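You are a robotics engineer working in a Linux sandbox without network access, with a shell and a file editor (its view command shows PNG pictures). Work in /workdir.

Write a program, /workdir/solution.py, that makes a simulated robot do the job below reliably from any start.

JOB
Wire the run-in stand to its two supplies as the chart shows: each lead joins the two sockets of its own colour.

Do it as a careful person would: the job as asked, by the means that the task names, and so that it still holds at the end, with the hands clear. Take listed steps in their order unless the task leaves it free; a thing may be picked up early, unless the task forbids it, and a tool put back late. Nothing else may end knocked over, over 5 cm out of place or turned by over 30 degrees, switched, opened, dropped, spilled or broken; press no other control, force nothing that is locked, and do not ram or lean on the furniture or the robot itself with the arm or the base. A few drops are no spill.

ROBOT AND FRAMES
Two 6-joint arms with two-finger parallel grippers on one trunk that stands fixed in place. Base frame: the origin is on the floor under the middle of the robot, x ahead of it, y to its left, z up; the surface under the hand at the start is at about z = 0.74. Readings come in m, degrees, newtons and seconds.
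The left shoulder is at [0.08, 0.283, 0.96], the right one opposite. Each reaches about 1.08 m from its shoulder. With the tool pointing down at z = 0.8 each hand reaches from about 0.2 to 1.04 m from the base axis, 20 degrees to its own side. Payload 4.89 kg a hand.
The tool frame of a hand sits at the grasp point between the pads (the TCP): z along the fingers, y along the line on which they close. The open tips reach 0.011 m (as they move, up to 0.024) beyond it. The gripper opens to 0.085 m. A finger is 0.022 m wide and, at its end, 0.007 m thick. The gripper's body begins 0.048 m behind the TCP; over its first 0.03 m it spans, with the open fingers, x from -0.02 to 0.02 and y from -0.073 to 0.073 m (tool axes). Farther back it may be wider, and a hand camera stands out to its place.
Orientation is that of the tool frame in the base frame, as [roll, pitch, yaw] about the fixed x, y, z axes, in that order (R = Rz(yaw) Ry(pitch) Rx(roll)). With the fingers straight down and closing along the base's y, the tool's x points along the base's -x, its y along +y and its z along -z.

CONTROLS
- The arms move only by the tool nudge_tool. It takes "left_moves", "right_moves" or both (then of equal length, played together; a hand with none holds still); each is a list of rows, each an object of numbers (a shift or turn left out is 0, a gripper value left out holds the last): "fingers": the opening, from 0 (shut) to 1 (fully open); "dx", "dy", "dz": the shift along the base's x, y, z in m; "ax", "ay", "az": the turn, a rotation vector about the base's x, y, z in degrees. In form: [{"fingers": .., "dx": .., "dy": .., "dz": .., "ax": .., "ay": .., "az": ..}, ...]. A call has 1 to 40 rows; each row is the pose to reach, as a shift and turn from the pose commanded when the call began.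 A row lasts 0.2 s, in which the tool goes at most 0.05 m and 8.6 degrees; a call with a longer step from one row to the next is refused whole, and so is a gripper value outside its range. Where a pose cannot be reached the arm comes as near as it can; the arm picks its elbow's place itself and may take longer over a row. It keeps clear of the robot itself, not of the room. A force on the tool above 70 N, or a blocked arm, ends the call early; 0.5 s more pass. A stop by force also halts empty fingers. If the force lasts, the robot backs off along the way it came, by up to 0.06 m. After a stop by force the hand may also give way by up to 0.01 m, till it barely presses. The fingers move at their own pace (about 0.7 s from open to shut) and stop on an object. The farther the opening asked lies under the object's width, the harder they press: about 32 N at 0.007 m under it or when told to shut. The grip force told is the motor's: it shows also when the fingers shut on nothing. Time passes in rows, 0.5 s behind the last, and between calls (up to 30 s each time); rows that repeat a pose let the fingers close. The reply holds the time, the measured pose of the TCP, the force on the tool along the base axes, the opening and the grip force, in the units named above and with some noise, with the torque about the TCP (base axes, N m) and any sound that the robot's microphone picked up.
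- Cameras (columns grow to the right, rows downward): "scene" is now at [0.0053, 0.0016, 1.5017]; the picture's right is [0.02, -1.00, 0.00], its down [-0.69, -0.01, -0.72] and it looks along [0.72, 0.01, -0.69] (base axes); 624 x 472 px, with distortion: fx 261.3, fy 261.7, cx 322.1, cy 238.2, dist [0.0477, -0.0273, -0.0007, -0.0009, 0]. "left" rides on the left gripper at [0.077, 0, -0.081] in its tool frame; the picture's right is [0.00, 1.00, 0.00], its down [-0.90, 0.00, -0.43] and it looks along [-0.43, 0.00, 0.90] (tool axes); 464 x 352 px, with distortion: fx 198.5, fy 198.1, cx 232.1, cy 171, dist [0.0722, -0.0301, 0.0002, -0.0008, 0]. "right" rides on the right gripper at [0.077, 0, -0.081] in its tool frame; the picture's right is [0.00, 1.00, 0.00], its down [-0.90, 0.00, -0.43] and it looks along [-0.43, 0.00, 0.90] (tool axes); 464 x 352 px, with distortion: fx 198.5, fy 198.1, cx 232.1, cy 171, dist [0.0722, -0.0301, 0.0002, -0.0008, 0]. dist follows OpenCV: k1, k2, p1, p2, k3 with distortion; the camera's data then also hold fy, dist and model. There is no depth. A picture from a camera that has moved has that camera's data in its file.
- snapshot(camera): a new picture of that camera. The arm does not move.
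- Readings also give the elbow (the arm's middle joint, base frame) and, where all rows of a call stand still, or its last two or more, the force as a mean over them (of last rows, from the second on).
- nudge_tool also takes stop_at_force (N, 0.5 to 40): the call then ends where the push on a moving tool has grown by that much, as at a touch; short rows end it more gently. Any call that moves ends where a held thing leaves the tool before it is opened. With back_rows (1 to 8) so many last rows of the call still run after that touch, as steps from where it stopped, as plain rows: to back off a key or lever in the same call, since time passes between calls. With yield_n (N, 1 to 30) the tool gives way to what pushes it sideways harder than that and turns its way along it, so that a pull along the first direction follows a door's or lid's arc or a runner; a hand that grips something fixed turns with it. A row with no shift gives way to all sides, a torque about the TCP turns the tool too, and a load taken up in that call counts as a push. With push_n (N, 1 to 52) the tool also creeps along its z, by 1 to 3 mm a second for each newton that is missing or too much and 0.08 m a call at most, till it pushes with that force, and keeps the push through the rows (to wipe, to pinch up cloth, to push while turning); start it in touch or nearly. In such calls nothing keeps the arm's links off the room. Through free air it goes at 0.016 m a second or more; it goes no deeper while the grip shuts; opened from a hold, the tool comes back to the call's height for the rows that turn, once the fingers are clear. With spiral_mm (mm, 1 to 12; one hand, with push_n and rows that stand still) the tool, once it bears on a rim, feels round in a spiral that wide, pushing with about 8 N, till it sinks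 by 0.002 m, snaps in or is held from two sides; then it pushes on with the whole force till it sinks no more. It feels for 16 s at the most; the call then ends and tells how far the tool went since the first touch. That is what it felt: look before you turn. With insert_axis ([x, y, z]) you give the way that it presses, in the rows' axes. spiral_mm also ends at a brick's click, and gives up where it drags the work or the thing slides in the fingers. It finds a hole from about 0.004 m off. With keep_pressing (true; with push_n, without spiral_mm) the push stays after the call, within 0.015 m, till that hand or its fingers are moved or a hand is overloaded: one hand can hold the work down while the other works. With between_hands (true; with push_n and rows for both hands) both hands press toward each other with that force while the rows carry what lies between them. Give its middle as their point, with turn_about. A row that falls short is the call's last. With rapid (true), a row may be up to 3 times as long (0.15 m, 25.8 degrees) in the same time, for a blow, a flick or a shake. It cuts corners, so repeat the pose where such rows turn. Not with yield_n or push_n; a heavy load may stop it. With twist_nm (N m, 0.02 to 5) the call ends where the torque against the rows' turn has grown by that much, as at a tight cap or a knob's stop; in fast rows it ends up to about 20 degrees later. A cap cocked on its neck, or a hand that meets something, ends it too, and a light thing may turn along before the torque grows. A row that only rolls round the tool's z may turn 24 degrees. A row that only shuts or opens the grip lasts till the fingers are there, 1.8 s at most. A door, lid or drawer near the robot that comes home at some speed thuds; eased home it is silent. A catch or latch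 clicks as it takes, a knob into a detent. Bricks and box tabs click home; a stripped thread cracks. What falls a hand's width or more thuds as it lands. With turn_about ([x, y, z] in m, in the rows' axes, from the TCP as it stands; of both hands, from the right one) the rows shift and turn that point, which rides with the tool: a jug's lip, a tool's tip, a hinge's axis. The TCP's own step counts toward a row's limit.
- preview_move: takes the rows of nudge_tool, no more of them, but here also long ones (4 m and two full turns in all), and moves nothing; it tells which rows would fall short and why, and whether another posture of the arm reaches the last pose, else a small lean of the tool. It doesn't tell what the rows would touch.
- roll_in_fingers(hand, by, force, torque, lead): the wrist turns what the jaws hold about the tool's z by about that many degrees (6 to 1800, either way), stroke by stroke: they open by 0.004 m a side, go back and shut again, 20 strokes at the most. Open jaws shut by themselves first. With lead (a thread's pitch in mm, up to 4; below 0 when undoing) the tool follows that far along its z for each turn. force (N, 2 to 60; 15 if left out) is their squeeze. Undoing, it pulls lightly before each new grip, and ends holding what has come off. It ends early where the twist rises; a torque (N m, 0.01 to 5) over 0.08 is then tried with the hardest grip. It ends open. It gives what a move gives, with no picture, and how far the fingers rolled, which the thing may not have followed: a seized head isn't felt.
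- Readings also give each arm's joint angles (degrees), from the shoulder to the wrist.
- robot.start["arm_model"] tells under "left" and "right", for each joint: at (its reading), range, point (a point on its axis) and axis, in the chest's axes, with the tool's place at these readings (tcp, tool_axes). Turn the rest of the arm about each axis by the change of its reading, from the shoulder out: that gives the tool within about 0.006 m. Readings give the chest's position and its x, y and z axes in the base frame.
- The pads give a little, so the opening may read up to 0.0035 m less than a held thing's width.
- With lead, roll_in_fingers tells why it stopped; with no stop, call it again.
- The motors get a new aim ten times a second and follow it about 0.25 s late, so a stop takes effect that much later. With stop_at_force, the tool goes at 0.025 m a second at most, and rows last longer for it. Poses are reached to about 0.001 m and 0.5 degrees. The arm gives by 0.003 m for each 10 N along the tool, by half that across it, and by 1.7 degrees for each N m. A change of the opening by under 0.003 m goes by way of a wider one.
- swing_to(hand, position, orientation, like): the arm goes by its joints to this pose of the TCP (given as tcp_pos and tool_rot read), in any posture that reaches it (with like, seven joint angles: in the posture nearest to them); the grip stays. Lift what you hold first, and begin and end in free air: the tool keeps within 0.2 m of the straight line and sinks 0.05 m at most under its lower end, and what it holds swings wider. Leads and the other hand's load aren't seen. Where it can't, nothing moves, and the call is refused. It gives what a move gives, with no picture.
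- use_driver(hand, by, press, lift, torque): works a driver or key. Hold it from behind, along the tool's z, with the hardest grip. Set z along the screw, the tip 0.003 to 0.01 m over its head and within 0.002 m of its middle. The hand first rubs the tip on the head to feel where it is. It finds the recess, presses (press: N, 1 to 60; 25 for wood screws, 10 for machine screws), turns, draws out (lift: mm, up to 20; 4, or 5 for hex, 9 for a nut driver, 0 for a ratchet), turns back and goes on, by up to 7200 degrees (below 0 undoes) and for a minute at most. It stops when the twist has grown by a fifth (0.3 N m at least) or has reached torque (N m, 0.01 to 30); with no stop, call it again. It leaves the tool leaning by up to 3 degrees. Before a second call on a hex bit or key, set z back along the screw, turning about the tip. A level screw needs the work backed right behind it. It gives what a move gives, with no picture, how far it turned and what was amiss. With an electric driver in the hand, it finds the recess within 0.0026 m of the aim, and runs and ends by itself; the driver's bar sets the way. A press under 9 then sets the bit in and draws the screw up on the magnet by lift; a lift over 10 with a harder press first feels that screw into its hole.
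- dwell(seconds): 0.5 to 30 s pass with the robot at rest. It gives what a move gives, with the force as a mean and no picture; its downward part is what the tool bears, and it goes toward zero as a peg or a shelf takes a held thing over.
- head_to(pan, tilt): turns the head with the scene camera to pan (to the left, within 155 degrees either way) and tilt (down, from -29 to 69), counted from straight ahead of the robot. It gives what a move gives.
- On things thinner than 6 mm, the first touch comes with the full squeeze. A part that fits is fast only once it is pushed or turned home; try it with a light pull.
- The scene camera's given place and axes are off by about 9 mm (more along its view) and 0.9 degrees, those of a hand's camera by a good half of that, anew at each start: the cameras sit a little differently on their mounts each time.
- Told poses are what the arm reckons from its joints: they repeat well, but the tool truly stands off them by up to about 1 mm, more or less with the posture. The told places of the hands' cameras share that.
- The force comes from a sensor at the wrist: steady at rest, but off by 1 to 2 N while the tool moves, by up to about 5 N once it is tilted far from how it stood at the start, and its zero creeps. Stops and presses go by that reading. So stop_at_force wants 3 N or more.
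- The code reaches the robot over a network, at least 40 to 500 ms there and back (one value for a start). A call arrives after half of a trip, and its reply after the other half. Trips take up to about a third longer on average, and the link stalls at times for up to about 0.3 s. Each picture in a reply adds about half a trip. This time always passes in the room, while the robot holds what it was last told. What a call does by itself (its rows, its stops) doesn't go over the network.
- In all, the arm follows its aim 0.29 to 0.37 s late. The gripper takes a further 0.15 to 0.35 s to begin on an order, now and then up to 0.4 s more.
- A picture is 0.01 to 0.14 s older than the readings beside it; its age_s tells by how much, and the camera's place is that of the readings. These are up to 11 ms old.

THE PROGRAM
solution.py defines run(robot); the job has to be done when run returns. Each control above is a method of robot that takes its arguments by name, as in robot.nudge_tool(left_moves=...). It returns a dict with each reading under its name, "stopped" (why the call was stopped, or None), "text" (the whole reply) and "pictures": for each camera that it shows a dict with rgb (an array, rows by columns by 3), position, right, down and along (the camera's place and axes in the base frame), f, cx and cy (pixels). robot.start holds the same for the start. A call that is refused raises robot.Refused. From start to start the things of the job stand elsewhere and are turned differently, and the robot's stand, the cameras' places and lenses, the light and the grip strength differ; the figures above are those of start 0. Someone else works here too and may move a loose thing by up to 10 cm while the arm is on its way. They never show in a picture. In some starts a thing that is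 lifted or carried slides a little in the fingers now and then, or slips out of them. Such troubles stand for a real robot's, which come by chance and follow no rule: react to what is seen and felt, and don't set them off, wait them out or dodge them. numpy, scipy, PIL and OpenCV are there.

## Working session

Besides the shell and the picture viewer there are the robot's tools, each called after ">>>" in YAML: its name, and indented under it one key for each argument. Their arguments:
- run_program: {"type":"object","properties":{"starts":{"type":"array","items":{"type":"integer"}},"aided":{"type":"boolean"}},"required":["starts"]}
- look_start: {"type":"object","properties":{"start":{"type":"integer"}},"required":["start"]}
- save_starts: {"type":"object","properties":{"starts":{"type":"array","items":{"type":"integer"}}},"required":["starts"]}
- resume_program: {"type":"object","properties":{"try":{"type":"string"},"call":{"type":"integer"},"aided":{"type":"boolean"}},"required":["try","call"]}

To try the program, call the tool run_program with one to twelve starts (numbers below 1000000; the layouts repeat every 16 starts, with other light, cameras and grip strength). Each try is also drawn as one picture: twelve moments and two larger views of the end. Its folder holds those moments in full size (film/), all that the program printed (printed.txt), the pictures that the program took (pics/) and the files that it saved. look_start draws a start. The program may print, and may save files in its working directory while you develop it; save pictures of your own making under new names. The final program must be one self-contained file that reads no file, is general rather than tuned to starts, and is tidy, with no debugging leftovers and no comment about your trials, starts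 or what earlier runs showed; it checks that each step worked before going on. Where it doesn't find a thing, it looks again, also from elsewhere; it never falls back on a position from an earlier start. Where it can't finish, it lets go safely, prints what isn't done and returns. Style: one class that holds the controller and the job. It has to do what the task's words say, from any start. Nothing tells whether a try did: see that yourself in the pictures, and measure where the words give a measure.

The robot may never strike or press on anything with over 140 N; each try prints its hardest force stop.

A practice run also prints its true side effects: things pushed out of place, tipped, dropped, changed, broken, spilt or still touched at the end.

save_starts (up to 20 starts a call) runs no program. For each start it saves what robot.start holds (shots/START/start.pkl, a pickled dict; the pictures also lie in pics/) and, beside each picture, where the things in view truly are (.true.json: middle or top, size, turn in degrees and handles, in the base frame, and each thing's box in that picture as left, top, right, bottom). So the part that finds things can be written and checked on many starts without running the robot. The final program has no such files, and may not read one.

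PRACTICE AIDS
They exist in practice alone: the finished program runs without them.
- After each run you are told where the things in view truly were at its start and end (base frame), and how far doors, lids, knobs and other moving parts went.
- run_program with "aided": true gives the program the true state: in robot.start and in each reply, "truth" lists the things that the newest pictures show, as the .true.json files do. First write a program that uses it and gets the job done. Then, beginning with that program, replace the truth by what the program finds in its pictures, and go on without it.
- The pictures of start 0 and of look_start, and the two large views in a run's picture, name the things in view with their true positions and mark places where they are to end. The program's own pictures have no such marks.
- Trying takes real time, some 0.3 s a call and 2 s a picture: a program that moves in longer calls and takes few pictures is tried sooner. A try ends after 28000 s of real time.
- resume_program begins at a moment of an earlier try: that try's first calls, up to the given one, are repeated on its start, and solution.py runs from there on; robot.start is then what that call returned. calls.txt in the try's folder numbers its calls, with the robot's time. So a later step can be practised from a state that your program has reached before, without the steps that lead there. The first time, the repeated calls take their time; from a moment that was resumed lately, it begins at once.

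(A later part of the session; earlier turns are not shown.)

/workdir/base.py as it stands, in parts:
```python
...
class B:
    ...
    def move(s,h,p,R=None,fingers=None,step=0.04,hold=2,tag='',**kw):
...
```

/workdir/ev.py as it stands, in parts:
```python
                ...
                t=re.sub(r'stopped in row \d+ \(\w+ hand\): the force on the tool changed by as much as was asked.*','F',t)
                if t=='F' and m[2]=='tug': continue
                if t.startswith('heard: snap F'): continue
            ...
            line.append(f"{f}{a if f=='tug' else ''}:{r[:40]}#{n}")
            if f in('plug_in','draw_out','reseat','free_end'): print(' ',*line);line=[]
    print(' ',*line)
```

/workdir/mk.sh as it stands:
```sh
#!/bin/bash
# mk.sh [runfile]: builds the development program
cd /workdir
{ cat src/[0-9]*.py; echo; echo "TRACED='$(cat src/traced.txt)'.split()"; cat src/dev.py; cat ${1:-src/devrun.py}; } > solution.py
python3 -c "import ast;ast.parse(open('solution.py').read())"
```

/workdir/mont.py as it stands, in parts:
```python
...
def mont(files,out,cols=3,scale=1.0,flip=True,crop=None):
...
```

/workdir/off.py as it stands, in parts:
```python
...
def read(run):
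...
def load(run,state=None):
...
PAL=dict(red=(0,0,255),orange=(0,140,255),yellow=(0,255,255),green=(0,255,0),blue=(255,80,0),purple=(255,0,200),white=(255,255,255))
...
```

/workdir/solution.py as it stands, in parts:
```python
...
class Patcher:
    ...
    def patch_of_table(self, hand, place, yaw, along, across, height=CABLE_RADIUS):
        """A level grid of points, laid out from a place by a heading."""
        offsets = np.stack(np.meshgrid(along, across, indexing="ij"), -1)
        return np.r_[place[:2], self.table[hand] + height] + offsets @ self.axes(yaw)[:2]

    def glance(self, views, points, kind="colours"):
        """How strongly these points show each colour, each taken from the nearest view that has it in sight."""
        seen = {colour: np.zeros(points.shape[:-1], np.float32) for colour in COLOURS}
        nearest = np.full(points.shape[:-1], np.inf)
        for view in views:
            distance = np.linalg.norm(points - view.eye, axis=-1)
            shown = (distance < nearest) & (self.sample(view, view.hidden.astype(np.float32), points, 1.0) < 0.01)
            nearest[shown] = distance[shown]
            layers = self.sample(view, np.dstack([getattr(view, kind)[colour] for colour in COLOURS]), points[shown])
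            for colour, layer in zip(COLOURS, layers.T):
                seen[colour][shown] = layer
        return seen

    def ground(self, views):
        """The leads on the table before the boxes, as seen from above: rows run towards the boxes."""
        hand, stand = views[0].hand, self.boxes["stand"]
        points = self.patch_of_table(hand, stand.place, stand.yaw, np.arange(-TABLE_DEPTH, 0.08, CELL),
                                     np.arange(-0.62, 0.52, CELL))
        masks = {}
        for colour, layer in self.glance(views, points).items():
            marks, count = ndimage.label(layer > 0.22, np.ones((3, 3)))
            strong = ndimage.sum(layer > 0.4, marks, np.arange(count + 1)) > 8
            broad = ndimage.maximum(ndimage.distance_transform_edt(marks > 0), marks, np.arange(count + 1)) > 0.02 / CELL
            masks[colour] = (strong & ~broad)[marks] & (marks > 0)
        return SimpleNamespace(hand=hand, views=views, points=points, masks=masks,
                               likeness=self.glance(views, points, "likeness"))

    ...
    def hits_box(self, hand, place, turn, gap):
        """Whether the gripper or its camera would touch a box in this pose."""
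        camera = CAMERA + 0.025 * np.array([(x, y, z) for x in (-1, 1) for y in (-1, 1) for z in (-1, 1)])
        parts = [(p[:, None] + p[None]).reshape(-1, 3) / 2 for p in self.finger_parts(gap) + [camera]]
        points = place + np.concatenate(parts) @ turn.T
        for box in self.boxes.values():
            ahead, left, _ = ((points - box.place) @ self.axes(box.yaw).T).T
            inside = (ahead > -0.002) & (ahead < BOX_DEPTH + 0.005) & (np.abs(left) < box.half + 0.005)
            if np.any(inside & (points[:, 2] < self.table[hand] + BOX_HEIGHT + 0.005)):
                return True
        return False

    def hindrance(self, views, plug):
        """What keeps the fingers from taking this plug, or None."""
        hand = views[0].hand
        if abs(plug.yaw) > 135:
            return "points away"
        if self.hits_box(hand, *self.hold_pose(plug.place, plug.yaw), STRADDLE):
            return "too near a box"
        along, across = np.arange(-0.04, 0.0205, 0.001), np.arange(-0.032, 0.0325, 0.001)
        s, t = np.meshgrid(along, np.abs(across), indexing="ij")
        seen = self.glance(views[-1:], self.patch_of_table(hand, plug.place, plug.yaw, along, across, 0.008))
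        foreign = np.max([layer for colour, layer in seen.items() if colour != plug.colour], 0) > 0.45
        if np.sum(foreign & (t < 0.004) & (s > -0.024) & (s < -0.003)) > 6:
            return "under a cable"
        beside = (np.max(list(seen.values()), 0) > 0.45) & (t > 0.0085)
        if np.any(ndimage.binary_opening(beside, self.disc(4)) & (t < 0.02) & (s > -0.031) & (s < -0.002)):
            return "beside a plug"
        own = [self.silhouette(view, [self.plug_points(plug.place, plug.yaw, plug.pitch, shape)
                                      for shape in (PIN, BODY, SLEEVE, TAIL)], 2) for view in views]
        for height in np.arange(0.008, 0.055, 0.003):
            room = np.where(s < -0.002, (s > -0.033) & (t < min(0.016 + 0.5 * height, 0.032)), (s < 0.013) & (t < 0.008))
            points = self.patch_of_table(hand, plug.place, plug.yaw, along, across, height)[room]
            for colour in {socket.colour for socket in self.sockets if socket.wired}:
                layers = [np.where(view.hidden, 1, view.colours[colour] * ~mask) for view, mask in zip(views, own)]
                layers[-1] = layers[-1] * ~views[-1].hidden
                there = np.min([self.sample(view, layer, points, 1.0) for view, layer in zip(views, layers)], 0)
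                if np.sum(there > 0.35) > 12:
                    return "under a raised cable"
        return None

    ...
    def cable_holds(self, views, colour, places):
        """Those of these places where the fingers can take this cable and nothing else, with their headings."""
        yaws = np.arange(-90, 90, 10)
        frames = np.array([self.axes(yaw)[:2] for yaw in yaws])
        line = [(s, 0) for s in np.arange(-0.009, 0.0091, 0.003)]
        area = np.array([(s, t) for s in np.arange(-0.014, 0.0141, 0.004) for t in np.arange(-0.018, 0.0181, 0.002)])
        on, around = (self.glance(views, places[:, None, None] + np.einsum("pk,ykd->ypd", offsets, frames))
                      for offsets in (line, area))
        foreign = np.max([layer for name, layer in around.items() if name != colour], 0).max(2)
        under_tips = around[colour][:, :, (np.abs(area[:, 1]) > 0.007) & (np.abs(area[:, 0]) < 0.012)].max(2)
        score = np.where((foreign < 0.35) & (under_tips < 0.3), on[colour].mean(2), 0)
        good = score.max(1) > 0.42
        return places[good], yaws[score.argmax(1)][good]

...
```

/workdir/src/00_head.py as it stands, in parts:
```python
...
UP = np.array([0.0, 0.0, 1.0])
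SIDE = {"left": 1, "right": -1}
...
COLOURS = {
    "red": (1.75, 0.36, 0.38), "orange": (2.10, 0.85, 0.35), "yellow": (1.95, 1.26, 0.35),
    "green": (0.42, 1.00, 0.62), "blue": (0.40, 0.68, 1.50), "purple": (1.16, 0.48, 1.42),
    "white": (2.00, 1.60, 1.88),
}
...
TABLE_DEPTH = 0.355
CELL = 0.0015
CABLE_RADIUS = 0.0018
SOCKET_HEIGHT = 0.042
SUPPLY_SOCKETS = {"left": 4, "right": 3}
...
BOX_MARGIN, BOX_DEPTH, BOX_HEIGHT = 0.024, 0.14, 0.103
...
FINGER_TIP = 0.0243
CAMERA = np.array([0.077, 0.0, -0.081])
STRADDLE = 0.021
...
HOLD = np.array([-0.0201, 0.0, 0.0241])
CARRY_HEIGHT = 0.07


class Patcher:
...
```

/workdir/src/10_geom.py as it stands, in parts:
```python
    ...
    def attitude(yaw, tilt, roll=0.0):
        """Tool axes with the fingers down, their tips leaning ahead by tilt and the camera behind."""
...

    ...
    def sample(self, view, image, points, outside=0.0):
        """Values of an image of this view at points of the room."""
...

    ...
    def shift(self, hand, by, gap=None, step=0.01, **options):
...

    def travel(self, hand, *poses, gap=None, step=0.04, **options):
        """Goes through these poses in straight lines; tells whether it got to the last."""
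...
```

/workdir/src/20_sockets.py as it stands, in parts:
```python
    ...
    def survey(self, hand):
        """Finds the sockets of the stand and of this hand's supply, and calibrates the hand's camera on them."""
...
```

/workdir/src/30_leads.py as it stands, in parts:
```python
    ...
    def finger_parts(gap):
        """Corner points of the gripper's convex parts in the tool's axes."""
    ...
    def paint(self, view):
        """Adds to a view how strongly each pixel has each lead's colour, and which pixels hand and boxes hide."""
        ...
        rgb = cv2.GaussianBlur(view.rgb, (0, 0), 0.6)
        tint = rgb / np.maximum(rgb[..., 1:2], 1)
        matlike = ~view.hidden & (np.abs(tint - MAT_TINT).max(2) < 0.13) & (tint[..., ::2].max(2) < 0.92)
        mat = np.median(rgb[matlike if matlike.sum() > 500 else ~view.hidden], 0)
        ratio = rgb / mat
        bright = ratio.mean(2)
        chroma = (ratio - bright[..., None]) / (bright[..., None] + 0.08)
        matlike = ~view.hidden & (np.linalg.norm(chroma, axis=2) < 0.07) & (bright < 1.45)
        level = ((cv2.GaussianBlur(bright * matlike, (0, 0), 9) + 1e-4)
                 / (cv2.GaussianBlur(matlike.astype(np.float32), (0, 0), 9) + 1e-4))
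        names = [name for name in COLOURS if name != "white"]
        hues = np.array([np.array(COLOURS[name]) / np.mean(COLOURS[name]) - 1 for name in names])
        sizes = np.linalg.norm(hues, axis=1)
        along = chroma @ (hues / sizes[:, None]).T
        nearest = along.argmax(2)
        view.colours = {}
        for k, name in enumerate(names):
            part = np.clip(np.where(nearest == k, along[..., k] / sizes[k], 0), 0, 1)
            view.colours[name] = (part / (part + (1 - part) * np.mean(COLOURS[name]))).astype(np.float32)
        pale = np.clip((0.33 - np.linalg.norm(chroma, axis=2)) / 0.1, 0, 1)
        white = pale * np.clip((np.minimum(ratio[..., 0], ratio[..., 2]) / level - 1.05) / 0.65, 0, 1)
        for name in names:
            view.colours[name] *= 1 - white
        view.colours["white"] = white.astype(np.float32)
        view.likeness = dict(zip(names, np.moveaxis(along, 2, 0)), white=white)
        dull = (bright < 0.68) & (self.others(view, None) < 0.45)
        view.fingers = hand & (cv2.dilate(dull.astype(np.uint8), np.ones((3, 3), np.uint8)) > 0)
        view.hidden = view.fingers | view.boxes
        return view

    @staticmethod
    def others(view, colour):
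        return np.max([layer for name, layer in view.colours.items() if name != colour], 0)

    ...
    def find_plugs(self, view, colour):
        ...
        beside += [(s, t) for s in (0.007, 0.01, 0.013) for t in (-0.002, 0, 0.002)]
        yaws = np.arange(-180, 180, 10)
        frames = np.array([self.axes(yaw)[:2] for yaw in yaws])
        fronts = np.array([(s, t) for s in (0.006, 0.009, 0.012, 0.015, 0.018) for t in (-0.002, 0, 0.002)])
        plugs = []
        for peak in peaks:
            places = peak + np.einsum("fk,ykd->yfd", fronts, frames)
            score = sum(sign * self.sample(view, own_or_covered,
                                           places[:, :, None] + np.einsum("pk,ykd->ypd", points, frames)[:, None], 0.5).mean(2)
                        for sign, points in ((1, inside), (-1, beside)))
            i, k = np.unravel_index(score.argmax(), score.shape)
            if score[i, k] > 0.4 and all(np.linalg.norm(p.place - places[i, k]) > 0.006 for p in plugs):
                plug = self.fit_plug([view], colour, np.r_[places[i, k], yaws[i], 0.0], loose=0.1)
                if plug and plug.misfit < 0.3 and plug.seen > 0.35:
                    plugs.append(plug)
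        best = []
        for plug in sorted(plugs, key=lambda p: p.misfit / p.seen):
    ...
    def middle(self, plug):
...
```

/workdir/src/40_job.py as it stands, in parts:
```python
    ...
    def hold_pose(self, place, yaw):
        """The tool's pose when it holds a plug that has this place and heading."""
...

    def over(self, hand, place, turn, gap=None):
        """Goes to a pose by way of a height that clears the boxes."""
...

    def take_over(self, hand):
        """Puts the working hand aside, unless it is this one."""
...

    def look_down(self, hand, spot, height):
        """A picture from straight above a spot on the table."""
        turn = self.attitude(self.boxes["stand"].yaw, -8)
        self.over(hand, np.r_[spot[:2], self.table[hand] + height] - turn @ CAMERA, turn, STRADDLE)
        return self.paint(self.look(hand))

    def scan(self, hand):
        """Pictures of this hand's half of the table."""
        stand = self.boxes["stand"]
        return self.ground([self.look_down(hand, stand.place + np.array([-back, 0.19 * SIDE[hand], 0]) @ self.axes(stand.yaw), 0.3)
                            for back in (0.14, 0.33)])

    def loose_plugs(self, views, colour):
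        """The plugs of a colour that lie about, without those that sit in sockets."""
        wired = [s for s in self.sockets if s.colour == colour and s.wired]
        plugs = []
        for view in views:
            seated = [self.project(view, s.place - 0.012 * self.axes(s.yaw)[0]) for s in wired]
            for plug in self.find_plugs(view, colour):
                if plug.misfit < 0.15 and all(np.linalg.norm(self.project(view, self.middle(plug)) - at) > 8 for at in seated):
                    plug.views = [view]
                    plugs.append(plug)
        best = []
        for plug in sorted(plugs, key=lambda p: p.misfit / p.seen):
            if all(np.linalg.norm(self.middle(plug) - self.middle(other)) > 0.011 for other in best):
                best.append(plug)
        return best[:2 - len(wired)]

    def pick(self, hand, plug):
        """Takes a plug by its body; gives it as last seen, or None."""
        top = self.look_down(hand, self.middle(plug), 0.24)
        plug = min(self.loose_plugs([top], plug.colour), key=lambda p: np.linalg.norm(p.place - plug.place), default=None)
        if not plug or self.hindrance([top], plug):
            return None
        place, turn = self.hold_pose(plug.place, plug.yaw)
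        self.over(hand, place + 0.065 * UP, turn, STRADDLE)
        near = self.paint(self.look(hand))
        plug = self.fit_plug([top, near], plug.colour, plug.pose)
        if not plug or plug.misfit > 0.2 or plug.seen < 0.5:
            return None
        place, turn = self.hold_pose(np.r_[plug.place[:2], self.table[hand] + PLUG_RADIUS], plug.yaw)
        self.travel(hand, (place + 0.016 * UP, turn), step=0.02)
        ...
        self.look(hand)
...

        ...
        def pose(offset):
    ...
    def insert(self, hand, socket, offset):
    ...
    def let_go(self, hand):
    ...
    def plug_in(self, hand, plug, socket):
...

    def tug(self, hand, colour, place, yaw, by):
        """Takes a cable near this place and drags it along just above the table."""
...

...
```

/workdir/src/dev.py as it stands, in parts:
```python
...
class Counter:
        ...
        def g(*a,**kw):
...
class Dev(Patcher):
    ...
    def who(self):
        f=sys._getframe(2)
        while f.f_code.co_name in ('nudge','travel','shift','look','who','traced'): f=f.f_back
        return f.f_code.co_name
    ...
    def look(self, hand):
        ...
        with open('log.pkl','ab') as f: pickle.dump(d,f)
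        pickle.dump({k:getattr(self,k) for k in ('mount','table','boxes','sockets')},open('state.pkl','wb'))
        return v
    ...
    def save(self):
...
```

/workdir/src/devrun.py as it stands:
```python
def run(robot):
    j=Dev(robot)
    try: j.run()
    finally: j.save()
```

View /workdir/tmp/a.png

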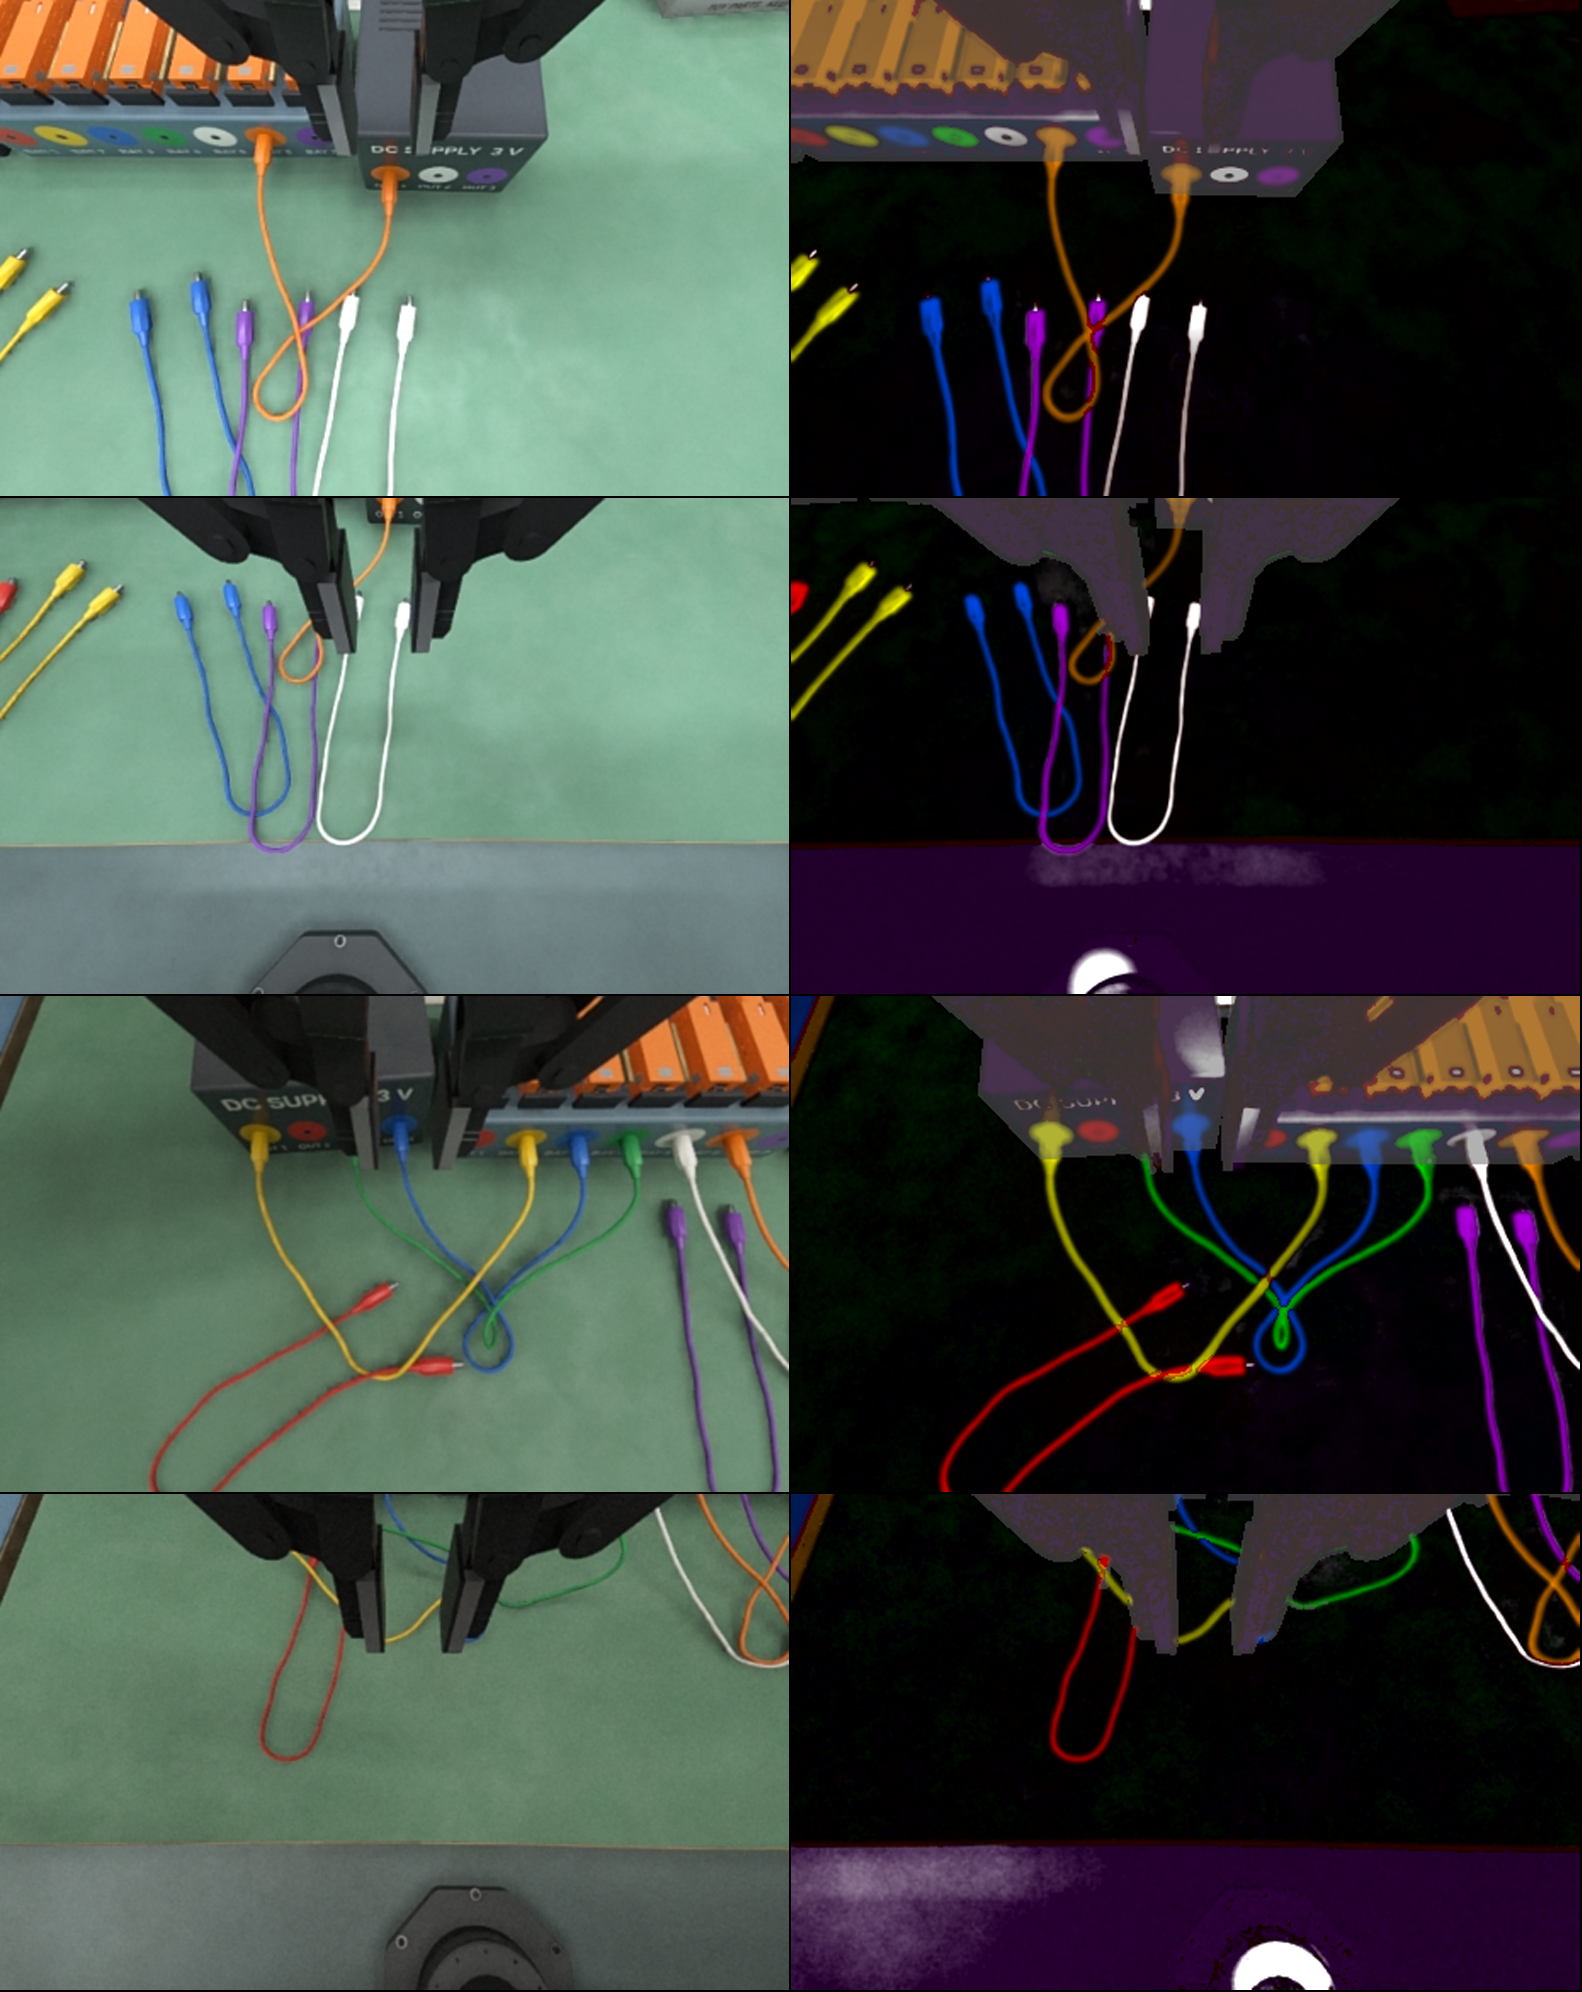

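```bash
cd /workdir && grep -E "tug" runs/010_start8/trace.txt | sed -n 1,14p | cut -c1-200; cat tmp/h.py; cp -r src src_v1
```

```text
  #70 pic 28 tug
  #71 tug r 118.9 [0.5706, -0.4285, 0.7722] [-179.9, -0.1, 99.8] F [ 0.8 -0.  -0.9] gap 0.0156
  #72 tug r 120.8 [0.5709, -0.4285, 0.7643] [-179.9, -0.1, 99.8] F [ 0.  -0.7  0.1] gap 0.0156 stopped in row 6 (right hand): the force on the tool changed by as much as was asked; the commanded pose 
  #73 tug r 122.2 [0.5708, -0.4285, 0.7643] [-179.9, -0.1, 99.8] F [ 0.3 -0.7 -0. ] gap 0.0156
  #74 tug r 123.9 [0.5708, -0.4285, 0.7643] [-179.9, -0.1, 99.8] F [ 0.5 -0.6  0.2] gap 0.0027
  #75 pic 29 tug
  #76 tug r 125.6 [0.5707, -0.4287, 0.7727] [-179.9, -0.1, 99.8] F [ 0.3 -0.2 -1.2] gap 0.0027
  #77 tug r 128.5 [0.5322, -0.4372, 0.7726] [-179.9, -0.1, 99.8] F [ 1.   0.2 -0.5] gap 0.0027
  #78 pic 30 tug
  #79 tug r 130.2 [0.5322, -0.4372, 0.7676] [-179.9, -0.1, 99.8] F [0.7 0.1 0. ] gap 0.0027
tug [right orange] -> True
  #122 pic 45 tug
  #123 tug r 214.6 [0.4359, -0.2774, 0.7724] [179.9, 0.4, 99.8] F [ 0.8 -0.  -0.7] gap 0.0156
  #124 tug r 216.6 [0.4359, -0.2775, 0.7643] [179.9, 0.4, 99.8] F [0.2 0.1 0. ] gap 0.0156 stopped in row 6 (right hand): the force on the tool changed by as much as was asked; the commanded pose now 
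import sys;sys.path.insert(0,'/workdir')
from off import *
from mont import mont
import re
ims=[]
for run in ('009_start13','009_start2'):
    j,V=load('runs/'+run)
    tr=open(f'runs/{run}/trace.txt').read()
    for i,v in enumerate(V):
        if not v.tag.startswith('insert'): continue
        p,R=v.tool
        s=min((s for s in j.sockets if s.hand==v.hand),key=lambda s:np.linalg.norm(s.place-p))
        A=j.axes(s.yaw)
        # hole
        a,b=np.meshgrid(np.arange(-4,4.1,0.2)/1000,np.arange(-4,4.1,0.2)/1000,indexing='ij')
        pts=s.place+a[...,None]*A[1]+b[...,None]*A[2]
        val=v.rgb.max(2)
        ring=j.circles(s.yaw,[0.0005,0.0015,0.0045,0.005],16)
        q=j.sample(v,val,pts[:,:,None,None]+ring).mean(-1)
        sc=q[...,2:].mean(-1)-q[...,:2].mean(-1);k=np.unravel_index(sc.argmax(),sc.shape)
        # held
        yaw=np.degrees(np.arctan2(-R[1,0],-R[0,0]));B=j.axes(yaw)
        pl=p-S.HOLD@B
        w=j.paint(V[i-1]);p2,R2=w.tool;yaw2=np.degrees(np.arctan2(-R2[1,0],-R2[0,0]));B2=j.axes(yaw2);pl2=p2-S.HOLD@B2
        pose=np.r_[pl2,yaw2,0]
        f=lambda x:np.r_[pl2+x[:3]@B2,yaw2,x[3]]
        x=np.zeros(4)
        for _ in range(2):
            pa=j.plug_patch(w,s.colour,f(x),w.hidden)
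            x=j.solve(lambda x:np.r_[j.patch_misses(pa,f(x)),x[2]/0.0003,x[3]/2],x,np.array([1e-4,1e-4,1e-4,0.3]))
        mis=np.sum(j.patch_misses(pa,f(x))**2)/pa.own.sum()
        e=V[i+1].tool[0];fin=A@(e-(s.place+S.HOLD@A))*1000
        print(run[4:],v.hand[0],s.colour,s.box,'hole',np.round([a[k]*1000,b[k]*1000,sc[k]],1),'held',np.round(x[:3]*1000,1),round(x[3],1),round(mis,2),round(pa.seen,2),'final',fin.round(1))
        im=draw(j,w,[NS(place=f(x)[:3],yaw=yaw2,pitch=x[3])],3);c=j.project(w,pl2);c=(np.array([463,351])-c)*3
        ims.append(im[int(c[1])-70:int(c[1])+170,int(c[0])-70:int(c[0])+70])
mont(ims,'tmp/a.png',13,1.0)
```

```bash
cd /workdir && python3 - <<'E'
import re
p='src/30_leads.py';s=open(p).read()
s=s.replace('''        view.hidden = view.fingers | view.boxes
        return view
''','''        view.hidden = view.fingers | view.boxes
        lit = np.clip((ratio.max(2) / level - 0.85) / 0.25, 0, 1)
        view.thin = {name: cv2.morphologyEx(layer, cv2.MORPH_TOPHAT, np.ones((25, 25), np.uint8))
                     * (lit if COLOURS[name][0] > 1.5 else 1) for name, layer in view.colours.items()}
        return view
''')
open(p,'w').write(s)
p='src/00_head.py';s=open(p).read()
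s=s.replace("CELL = 0.0015\n","CELL = 0.0015\nLOOP_LENGTH = 0.24\n")
open(p,'w').write(s)
E
cat > src/35_tangle.py <<'E'

    # ---------------------------------------------------------------- judging what lies on what

    def patch_of_table(self, hand, place, yaw, along, across, height=CABLE_RADIUS):
        """A level grid of points, laid out from a place by a heading."""
        offsets = np.stack(np.meshgrid(along, across, indexing="ij"), -1)
        return np.r_[place[:2], self.table[hand] + height] + offsets @ self.axes(yaw)[:2]

    def glance(self, views, points, kind="thin"):
        """How strongly these points show each colour, each taken from the nearest view that has it in sight."""
        seen = {colour: np.zeros(points.shape[:-1], np.float32) for colour in COLOURS}
        nearest = np.full(points.shape[:-1], np.inf)
        for view in views:
            distance = np.linalg.norm(points - view.eye, axis=-1)
            shown = (distance < nearest) & (self.sample(view, view.hidden.astype(np.float32), points, 1.0) < 0.01)
            nearest[shown] = distance[shown]
            layers = self.sample(view, np.dstack([getattr(view, kind)[colour] for colour in COLOURS]), points[shown])
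            for colour, layer in zip(COLOURS, layers.T):
                seen[colour][shown] = layer
        return seen

    @staticmethod
    def apart(mask):
        """Each cell's distance from a mask on the table's grid."""
        return cv2.distanceTransform(np.uint8(~mask), cv2.DIST_L2, 5) * CELL

    def ground(self, views):
        """The leads on the table before the boxes, as seen from above: rows run towards the boxes."""
        hand = views[0].hand
        points = self.patch_of_table(hand, self.bench.place, self.bench.yaw, np.arange(-0.5, 0.1, CELL),
                                     np.arange(-0.7, 0.59, CELL))
        seen = self.glance(views, points)
        masks = {}
        for colour, layer in seen.items():
            clear = self.apart(np.max([other for name, other in seen.items() if name != colour], 0) > 0.3) > 0.003
            marks, count = ndimage.label(layer > 0.22, np.ones((3, 3)))
            mask = (ndimage.sum((layer > 0.35) & clear, marks, np.arange(count + 1)) > 8)[marks] & (marks > 0)
            marks = ndimage.label(self.apart(mask) < 0.025)[0]
            masks[colour] = mask & (marks == np.argmax(np.bincount(marks[mask], minlength=1)))
        return SimpleNamespace(hand=hand, views=views, points=points, masks=masks,
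                               likeness=self.glance(views, points, "likeness"))

    def lying_on(self, ground, colour):
        """The leads that cross over this one: they cut its picture in two."""
        own, likeness = ground.masks[colour], ground.likeness
        apart = self.apart(own)
        above = set()
        for name, mask in ground.masks.items():
            if name != colour and np.any(mask & (apart < 0.006)):
                pieces = ndimage.label(own | ((apart < 0.008) & (likeness[colour] > np.maximum(likeness[name], 0.1))),
                                       np.ones((3, 3)))[0]
                beside = sum(self.apart(own & (pieces == k)) < 0.013 for k in np.unique(pieces[own]))
                if np.any(mask & (beside > 1)):
                    above.add(name)
        return above

    def hits_box(self, hand, place, turn, gap):
        """Whether the gripper or its camera would touch a box in this pose."""
        camera = CAMERA + 0.025 * np.array([(x, y, z) for x in (-1, 1) for y in (-1, 1) for z in (-1, 1)])
        parts = [(p[:, None] + p[None]).reshape(-1, 3) / 2 for p in self.finger_parts(gap) + [camera]]
        points = place + np.concatenate(parts) @ turn.T
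        for box in self.boxes.values():
            ahead, left, _ = ((points - box.place) @ self.axes(box.yaw).T).T
            inside = (ahead > -0.002) & (ahead < BOX_DEPTH + 0.005) & (np.abs(left) < box.half + 0.005)
            if np.any(inside & (points[:, 2] < self.table[hand] + BOX_HEIGHT + 0.005)):
                return True
        return False

    def hindrance(self, view, plug):
        """What keeps the fingers from taking this plug, or None; the view has to be from above it."""
        if abs(plug.yaw) > 150:
            return "points away"
        if self.hits_box(view.hand, *self.hold_pose(plug.place, plug.yaw), STRADDLE):
            return "too near a box"
        along, across = np.arange(-0.046, 0.0155, 0.001), np.arange(-0.032, 0.0325, 0.001)
        s, t = np.meshgrid(along, np.abs(across), indexing="ij")
        seen = self.glance([view], self.patch_of_table(view.hand, plug.place, plug.yaw, along, across, 0.008))
        foreign = np.max([layer for colour, layer in seen.items() if colour != plug.colour], 0) > 0.45
        if np.sum(foreign & (t < 0.004) & (s > -0.024) & (s < -0.003)) > 10:
            return "under a cable"
        beside = (np.max(list(seen.values()), 0) > 0.45) & (t > 0.0085)
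        if np.any(ndimage.binary_opening(beside, self.disc(4)) & (t < 0.02) & (s > -0.031) & (s < -0.002)):
            return "beside a plug"
        room = np.where(s < 0, (s > -0.036) & (t < 0.024), (s < 0.012) & (t < 0.01))
        for colour in {socket.colour for socket in self.sockets if socket.wired}:
            aside = t > np.where(s < 0, 0.011, 0.007)
            if np.sum((seen[colour] > 0.35) & room & aside) > 12:
                return "by a wired cable"
        return None

    @staticmethod
    def disc(radius):
        return np.hypot(*np.mgrid[-radius:radius + 1, -radius:radius + 1]) <= radius

    def cable_holds(self, views, colour, places):
        """Those of these places where the fingers can take this cable and nothing else, with their headings."""
        yaws = np.arange(-90, 90, 10)
        frames = np.array([self.axes(yaw)[:2] for yaw in yaws])
        line = [(s, 0) for s in np.arange(-0.009, 0.0091, 0.003)]
        area = np.array([(s, t) for s in np.arange(-0.014, 0.0141, 0.004) for t in np.arange(-0.018, 0.0181, 0.002)])
        on, around = (self.glance(views, places[:, None, None] + np.einsum("pk,ykd->ypd", offsets, frames))
                      for offsets in (line, area))
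        foreign = np.max([layer for name, layer in around.items() if name != colour], 0).max(2)
        under_tips = around[colour][:, :, (np.abs(area[:, 1]) > 0.007) & (np.abs(area[:, 0]) < 0.012)].max(2)
        score = np.where((foreign < 0.35) & (under_tips < 0.3), on[colour].mean(2), 0)
        good = score.max(1) > 0.38
        return places[good], yaws[score.argmax(1)][good]
E
python3 - <<'E'
p='/workdir/src/40_job.py';s=open(p).read()
a=s.index('    def scan(self');b=s.index('    def loose_plugs')
s=s[:a]+'''    def spot(self, hand, ahead, outward, up=0.0):
        """A place counted from the foot of the stand's face, outward to this hand's side."""
        foot = np.r_[self.bench.place[:2], self.table[hand]]
        return foot + np.array([ahead, outward * SIDE[hand], up]) @ self.axes(self.bench.yaw)

    def scan(self, hand):
        """Pictures of this hand's half of the table."""
        return self.ground([self.look_down(hand, self.spot(hand, ahead, outward), 0.3)
                            for ahead, outward in ((-0.14, 0.1), (-0.33, 0.1), (-0.33, 0.38), (-0.14, 0.38))])

'''+s[b:]
s=s.replace('self.attitude(self.boxes["stand"].yaw, -8)','self.attitude(self.bench.yaw, -8)')
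s=s.replace('self.hindrance([top], plug)','self.hindrance(top, plug)')
a=s.index('    def tug(self')
s=s[:a]+'''    def grip_cable(self, hand, colour, place, yaw):
        """Takes a cable near this place, on the table or where it juts out over the edge."""
        turn = self.attitude(yaw, 0)
        self.over(hand, place + 0.085 * UP, turn, 0.016)
        view = self.paint(self.look(hand))
        steps = np.arange(-0.01, 0.0101, 0.001)
        places, _ = self.cable_holds([view], colour, self.patch_of_table(hand, place, yaw, steps[::4], steps).reshape(-1, 3))
        if not len(places):
            return False
        self.travel(hand, (places.mean(0) + (FINGER_TIP + 0.006) * UP, turn), step=0.02)
        if not self.shift(hand, -0.022 * UP, step=0.002, stop_at_force=3):
            self.shift(hand, 0.0005 * UP)
        self.shift(hand, np.zeros(3), gap=0.0)
        self.look(hand)
        if 0.0012 < self.now[hand + "_finger_gap"] < 0.0045:
            return True
        self.let_go(hand)
        return False

    def free_lane(self, ground, colour):
        """How far out, beside the supply, a lead can be laid clear of the others."""
        hand = ground.hand
        ahead, left, _ = np.moveaxis((ground.points - self.bench.place) @ self.axes(self.bench.yaw).T, -1, 0)
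        box = self.boxes[hand]
        edge = (box.place - self.bench.place) @ self.axes(self.bench.yaw)[1] * SIDE[hand] + box.half
        taken = np.any([mask for name, mask in ground.masks.items() if name != colour], 0)
        weights = np.where(ahead[taken] > -0.17, 1, 0.1) * CELL ** 2
        lanes = np.arange(edge + 0.09, 0.531 if hand == "left" else 0.6, 0.01)
        return min(lanes, default=0.53, key=lambda lane: lane + 500 * weights[np.abs(left[taken] * SIDE[hand] - lane) < 0.06].sum())

    def lay_aside(self, ground, lead):
        """Draws a lead out by its loop and lays it down beside the supply, plugs ahead."""
        hand, mask = ground.hand, ground.masks[lead.colour]
        own = ground.points[mask]
        heads = np.array([self.middle(plug) for plug in lead.plugs])
        if not len(heads):
            heads = own[-1:]
        apex = own[np.linalg.norm(own[:, None] - heads, axis=2).min(1).argmax()]
        places, yaws = self.cable_holds(ground.views, lead.colour, own[np.linalg.norm(own - apex, axis=1) < 0.13][::2])
        if not len(places):
            return False
        way = (apex - heads.mean(0)) * (1, 1, 0)
        way /= np.linalg.norm(way)
        k = np.argmax(places @ way)
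        lane = self.free_lane(ground, lead.colour)
        if not self.grip_cable(hand, lead.colour, places[k], yaws[k]):
            return False
        here, turn = self.pose(hand)
        level = self.table[hand] + FINGER_TIP
        hang = LOOP_LENGTH + np.linalg.norm(places[k] - apex)
        ahead = self.axes(self.bench.yaw)[0]
        room = (here - self.spot(hand, -0.33, 0)) @ ahead
        drawn = np.r_[(here + way * np.clip(room / max(-way @ ahead, 0.3), 0, 0.1))[:2], level + 0.03]
        lifted = np.r_[(drawn + ahead * max((self.spot(hand, -0.29, 0) - drawn) @ ahead, 0))[:2], level + hang + 0.05]
        heading = np.degrees(np.arctan2(-way[1], -way[0]))
        square = Rotation.from_euler("z", np.clip(self.bench.yaw - heading, -60, 60), degrees=True).as_matrix() @ turn
        self.travel(hand, (drawn, turn), ((drawn + lifted) / 2, turn), step=0.015)
        self.look(hand)
        self.travel(hand, (lifted, turn), step=0.015)
        self.look(hand)
        self.travel(hand, (self.spot(hand, -0.29, lane, FINGER_TIP + hang + 0.05), square),
                    (self.spot(hand, -0.1, lane, FINGER_TIP + hang + 0.03), square), step=0.025)
        self.look(hand)
        arc = [(self.spot(hand, -0.1 - 0.23 * np.sin(a), lane, FINGER_TIP + 0.003 + hang * np.cos(a)), square)
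               for a in np.radians(np.arange(10, 91, 10))]
        self.travel(hand, *arc[:4], step=0.02)
        self.look(hand)
        self.travel(hand, *arc[4:], step=0.02, stop_at_force=None)
        self.look(hand)
        self.let_go(hand)
        return True

    # ---------------------------------------------------------------- the job

    def open_sockets(self, colour):
        return [s for s in self.sockets if s.colour == colour and not s.wired]

    def rate(self, ground, colour):
        """How a lead lies, and what it would cost to wire it next."""
        sockets = self.open_sockets(colour)
        plugs = self.loose_plugs(ground.views, colour)
        above = self.lying_on(ground, colour)
        loose = {name for name in above if len(self.open_sockets(name)) == 2}
        troubles = [self.hindrance(plug.views[0], plug) for plug in plugs]
        ready = len(plugs) == len(sockets) and not any(troubles) and colour not in self.balked
        if len(sockets) == 2:
            ready = ready and not above and self.first_move(plugs, sockets)[0] < 0.33
        across = [(p.place - self.bench.place) @ self.axes(self.bench.yaw)[1] * SIDE[ground.hand] for p in plugs]
        return SimpleNamespace(colour=colour, plugs=plugs, above=above, loose=loose, troubles=troubles, ready=ready,
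                               cost=100 * len(sockets) + 3 * len(loose) + (not ready) - 0.1 * max(across, default=0))

    def first_move(self, plugs, sockets):
        """The cost, plugs and socket of the best beginning: a short way, on which the cable stays off the other plug."""
        def cost(plug, other, socket):
            axes = self.axes(plug.yaw)
            outward = axes[1] * np.sign((plug.place - other.place) @ axes[1])
            bend = socket.place - 0.08 * self.axes(socket.yaw)[0]
            path = np.r_[np.linspace(socket.place, bend, 10), np.linspace(bend, plug.place - 0.17 * axes[0], 30)]
            nearest = min((path - self.middle(other))[:, :2], key=np.linalg.norm)
            room = np.linalg.norm(nearest) * np.sign(nearest @ outward[:2])
            return np.linalg.norm(socket.place - plug.place) + 20 * max(0.04 - room, 0)

        return min(((cost(plug, other, socket), plug, other, socket) for plug, other in (plugs, plugs[::-1])
                    for socket in sockets), key=lambda move: move[0])

    def wire(self, hand, lead):
        plug, sockets = lead.plugs[0], self.open_sockets(lead.colour)
        if len(sockets) == 2:
            _, first, plug, socket = self.first_move(lead.plugs, sockets)
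            if not self.plug_in(hand, first, socket):
                return False
        return self.plug_in(hand, plug, self.open_sockets(lead.colour)[0])

    def run(self):
        self.working = "right"
        for hand in SIDE:
            self.take_over(hand)
            self.survey(hand)
        self.bench = SimpleNamespace(**vars(self.boxes["stand"]))
        self.balked = set()
        hand, switched = "right", False
        stuck = set()
        for _ in range(ROUNDS):
            colours = {s.colour for s in self.sockets if s.hand == hand and not s.wired} - stuck
            other = "left" if hand == "right" else "right"
            if all(s.wired or s.colour in stuck for s in self.sockets):
                break
            if not colours:
                hand = other
                continue
            self.take_over(hand)
            ground = self.scan(hand)
            lead = min((self.rate(ground, colour) for colour in sorted(colours)), key=lambda lead: lead.cost)
            if lead.loose - colours and not switched and len(self.open_sockets(lead.colour)) == 2:
                hand, switched = other, True
                continue
            switched = False
            if lead.ready:
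                if not self.wire(hand, lead) and len(self.open_sockets(lead.colour)) == 2:
                    self.balked.add(lead.colour)
            elif len(self.open_sockets(lead.colour)) == 2:
                self.lay_aside(ground, lead)
                self.balked.discard(lead.colour)
            else:
                stuck.add(lead.colour)
        self.scan(hand)
        self.take_over(None)
'''
s=s.replace(', stop_at_force=None','')
open(p,'w').write(s)
E
sed -i "s/for k in ('mount','table','boxes','sockets')/for k in ('mount','table','boxes','sockets','bench') if hasattr(self,k)/" src/dev.py
python3 - <<'E'
p='/workdir/off.py';s=open(p).read()
s=s.replace("    V=[]\n","    V=[];j.balked=set()\n    if not hasattr(j,'bench'): j.bench=j.boxes['stand']\n")
open(p,'w').write(s)
E
cat > tmp/u.py <<'E'
import sys,time;sys.path.insert(0,'/workdir')
from off import *
from mont import mont
ims=[]
for run,calls in eval(sys.argv[1]):
    j,V=load('runs/'+run)
    n=2 if run<'011' else 4
    for c in calls:
        P=[v for v in V if v.tag.startswith('look_down') and v.call>=c][:n]
        for s,w in zip(j.sockets,P[0].wired): s.wired=w
        t0=time.time();g=j.ground([j.paint(v) for v in P]);v=P[0]
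        cs={x.colour for x in j.sockets if x.hand==v.hand and not x.wired}
        L=[j.rate(g,c) for c in sorted(cs)]
        print(run,P[0].call,v.hand,f'{time.time()-t0:.1f}',*[f"{l.colour}:{len(l.plugs)}{list(l.above) or ''}{[t for t in l.troubles if t] or ''}{'R' if l.ready else ''}" for l in L],round(j.free_lane(g,''),2))
        im=np.zeros(g.points.shape[:2]+(3,),np.uint8)
        for c in PAL: im[g.masks[c]]=PAL[c]
        im=im[::-1,::-1];ims.append(im[30:,:560] if v.hand=='left' else im[30:,280:840])
mont(ims,'tmp/a.png',3,0.95)
E
python3 tmp/u.py "[('010_start7',[33,66]),('010_start13',[33,118]),('010_start10',[33]),('010_start8',[289]),('010_start3',[33,118]),('010_start2',[33])]"
```

```text
010_start7 34 right 1.2 orange:2R purple:2R white:2R 0.49
010_start7 67 right 1.0 purple:2['orange']['under a cable'] white:2['by a wired cable'] 0.39
010_start13 34 right 1.1 orange:2R purple:2['yellow'] white:2['orange'] 0.39
010_start13 118 right 0.9 purple:2['yellow', 'white']['under a cable', 'points away'] 0.39
010_start10 34 right 1.2 orange:2R purple:2R white:2['blue'] 0.4
010_start8 289 left 0.7 green:2['red'] red:2['yellow', 'green']['by a wired cable'] 0.44
010_start3 34 right 0.9 orange:2['white'] purple:2['yellow'] white:2R 0.39
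010_start3 119 right 0.6 purple:2['yellow', 'white']['by a wired cable', 'by a wired cable'] 0.39
010_start2 34 right 1.2 orange:2R purple:2['points away'] white:1 0.54
```

View /workdir/tmp/a.png

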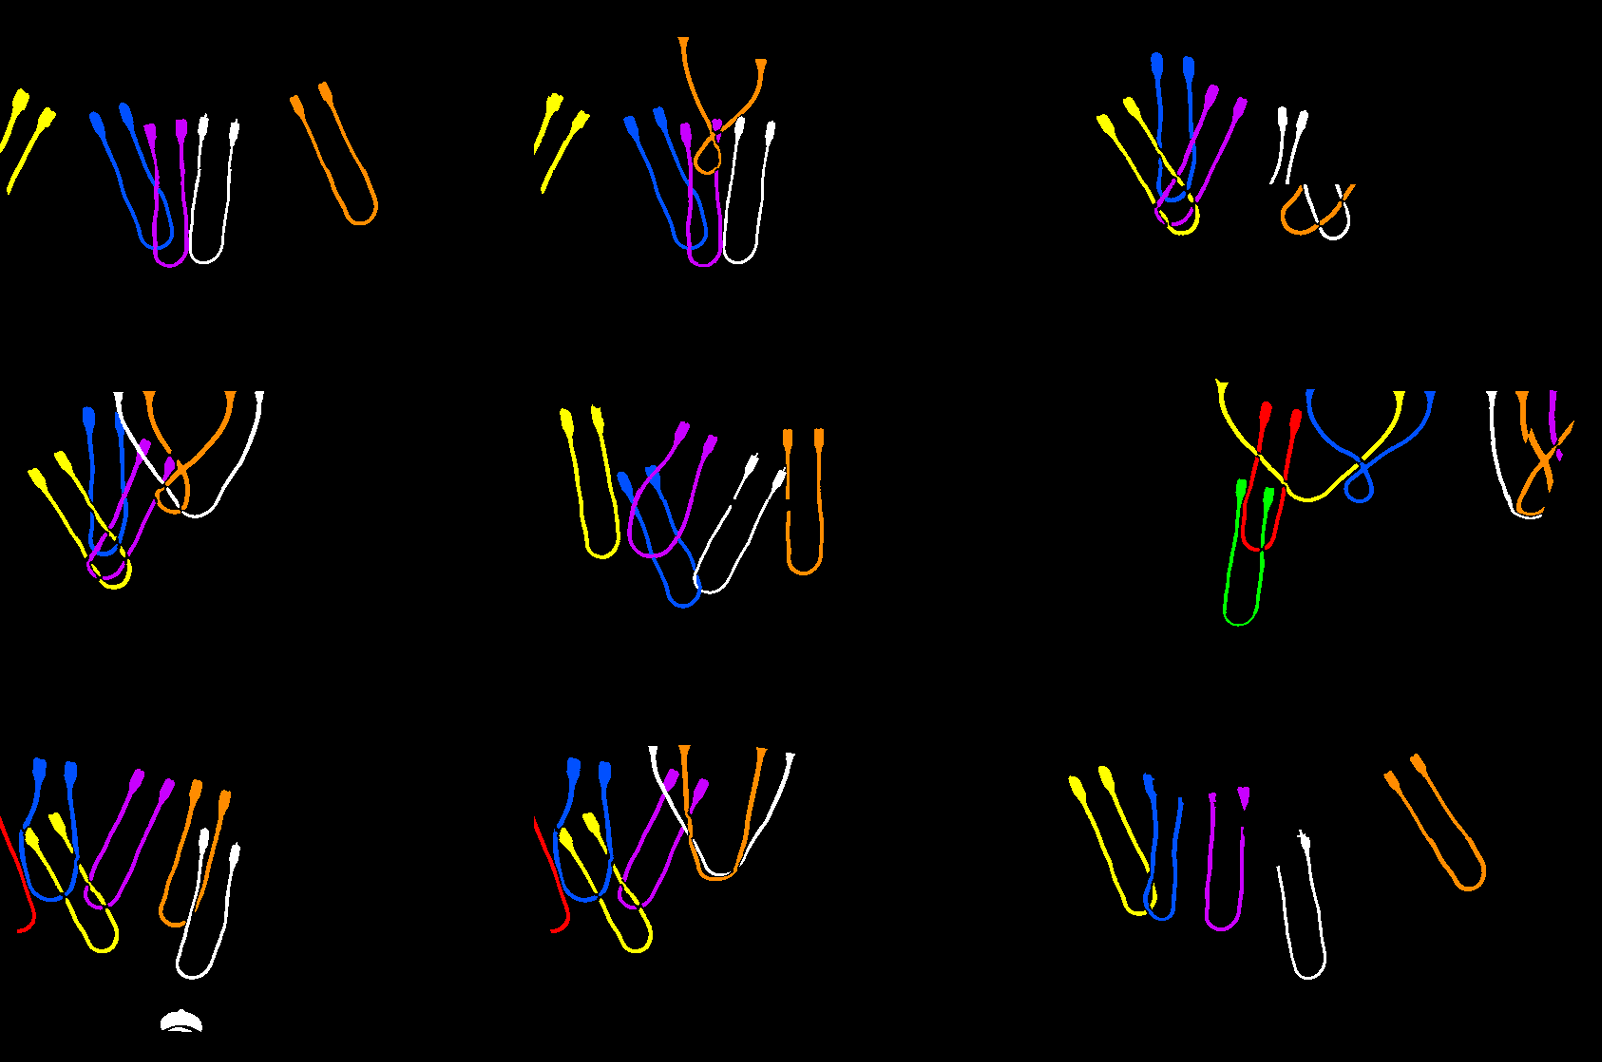

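```bash
cd /workdir && python3 - <<'E'
p='src/30_leads.py';s=open(p).read()
s=s.replace('''        level = ((cv2.GaussianBlur(bright * matlike, (0, 0), 9) + 1e-4)
                 / (cv2.GaussianBlur(matlike.astype(np.float32), (0, 0), 9) + 1e-4))''','''        level = np.maximum((cv2.GaussianBlur(bright * matlike, (0, 0), 9) + 0.01)
                           / (cv2.GaussianBlur(matlike.astype(np.float32), (0, 0), 9) + 0.01), 0.6)''')
open(p,'w').write(s)
p='src/00_head.py';s=open(p).read()
s=s.replace("CARRY_HEIGHT = 0.07\n","CARRY_HEIGHT = 0.07\nROUNDS = 8\n")
open(p,'w').write(s)
E
echo "survey pick carry held_offset insert rate hindrance grip_cable free_lane lay_aside plug_in" > src/traced.txt
cat > src/exp1.py <<'E'
class Exp(Dev):
    def take_over(self, hand):
        if self.working not in (hand, None):
            w=self.working
            x=self.boxes['stand'].place[0]-0.28 if 'stand' in self.boxes else 0.5
            self.over(w, np.array([x-0.1, 0.36 * SIDE[w], 1.0]), self.attitude(-65*SIDE[w], 55),0.085)
        self.working = hand
    def look(self, hand):
        if self.who() in('lay_aside',):
            super().look('left' if hand=='right' else 'right')
        return super().look(hand)
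def run(robot):
    j=Exp(robot)
    try: j.run()
    finally: j.save()
E
sed -i "s/'look','who','traced'/'look','who','traced','<lambda>'/" src/dev.py
sed -i "s/'plug_in','draw_out'/'plug_in','lay_aside','draw_out'/; s/m\[2\]=='tug'/m[2]=='grip_cable'/" ev.py
./mk.sh src/exp1.py
```

```text
(no output)
```

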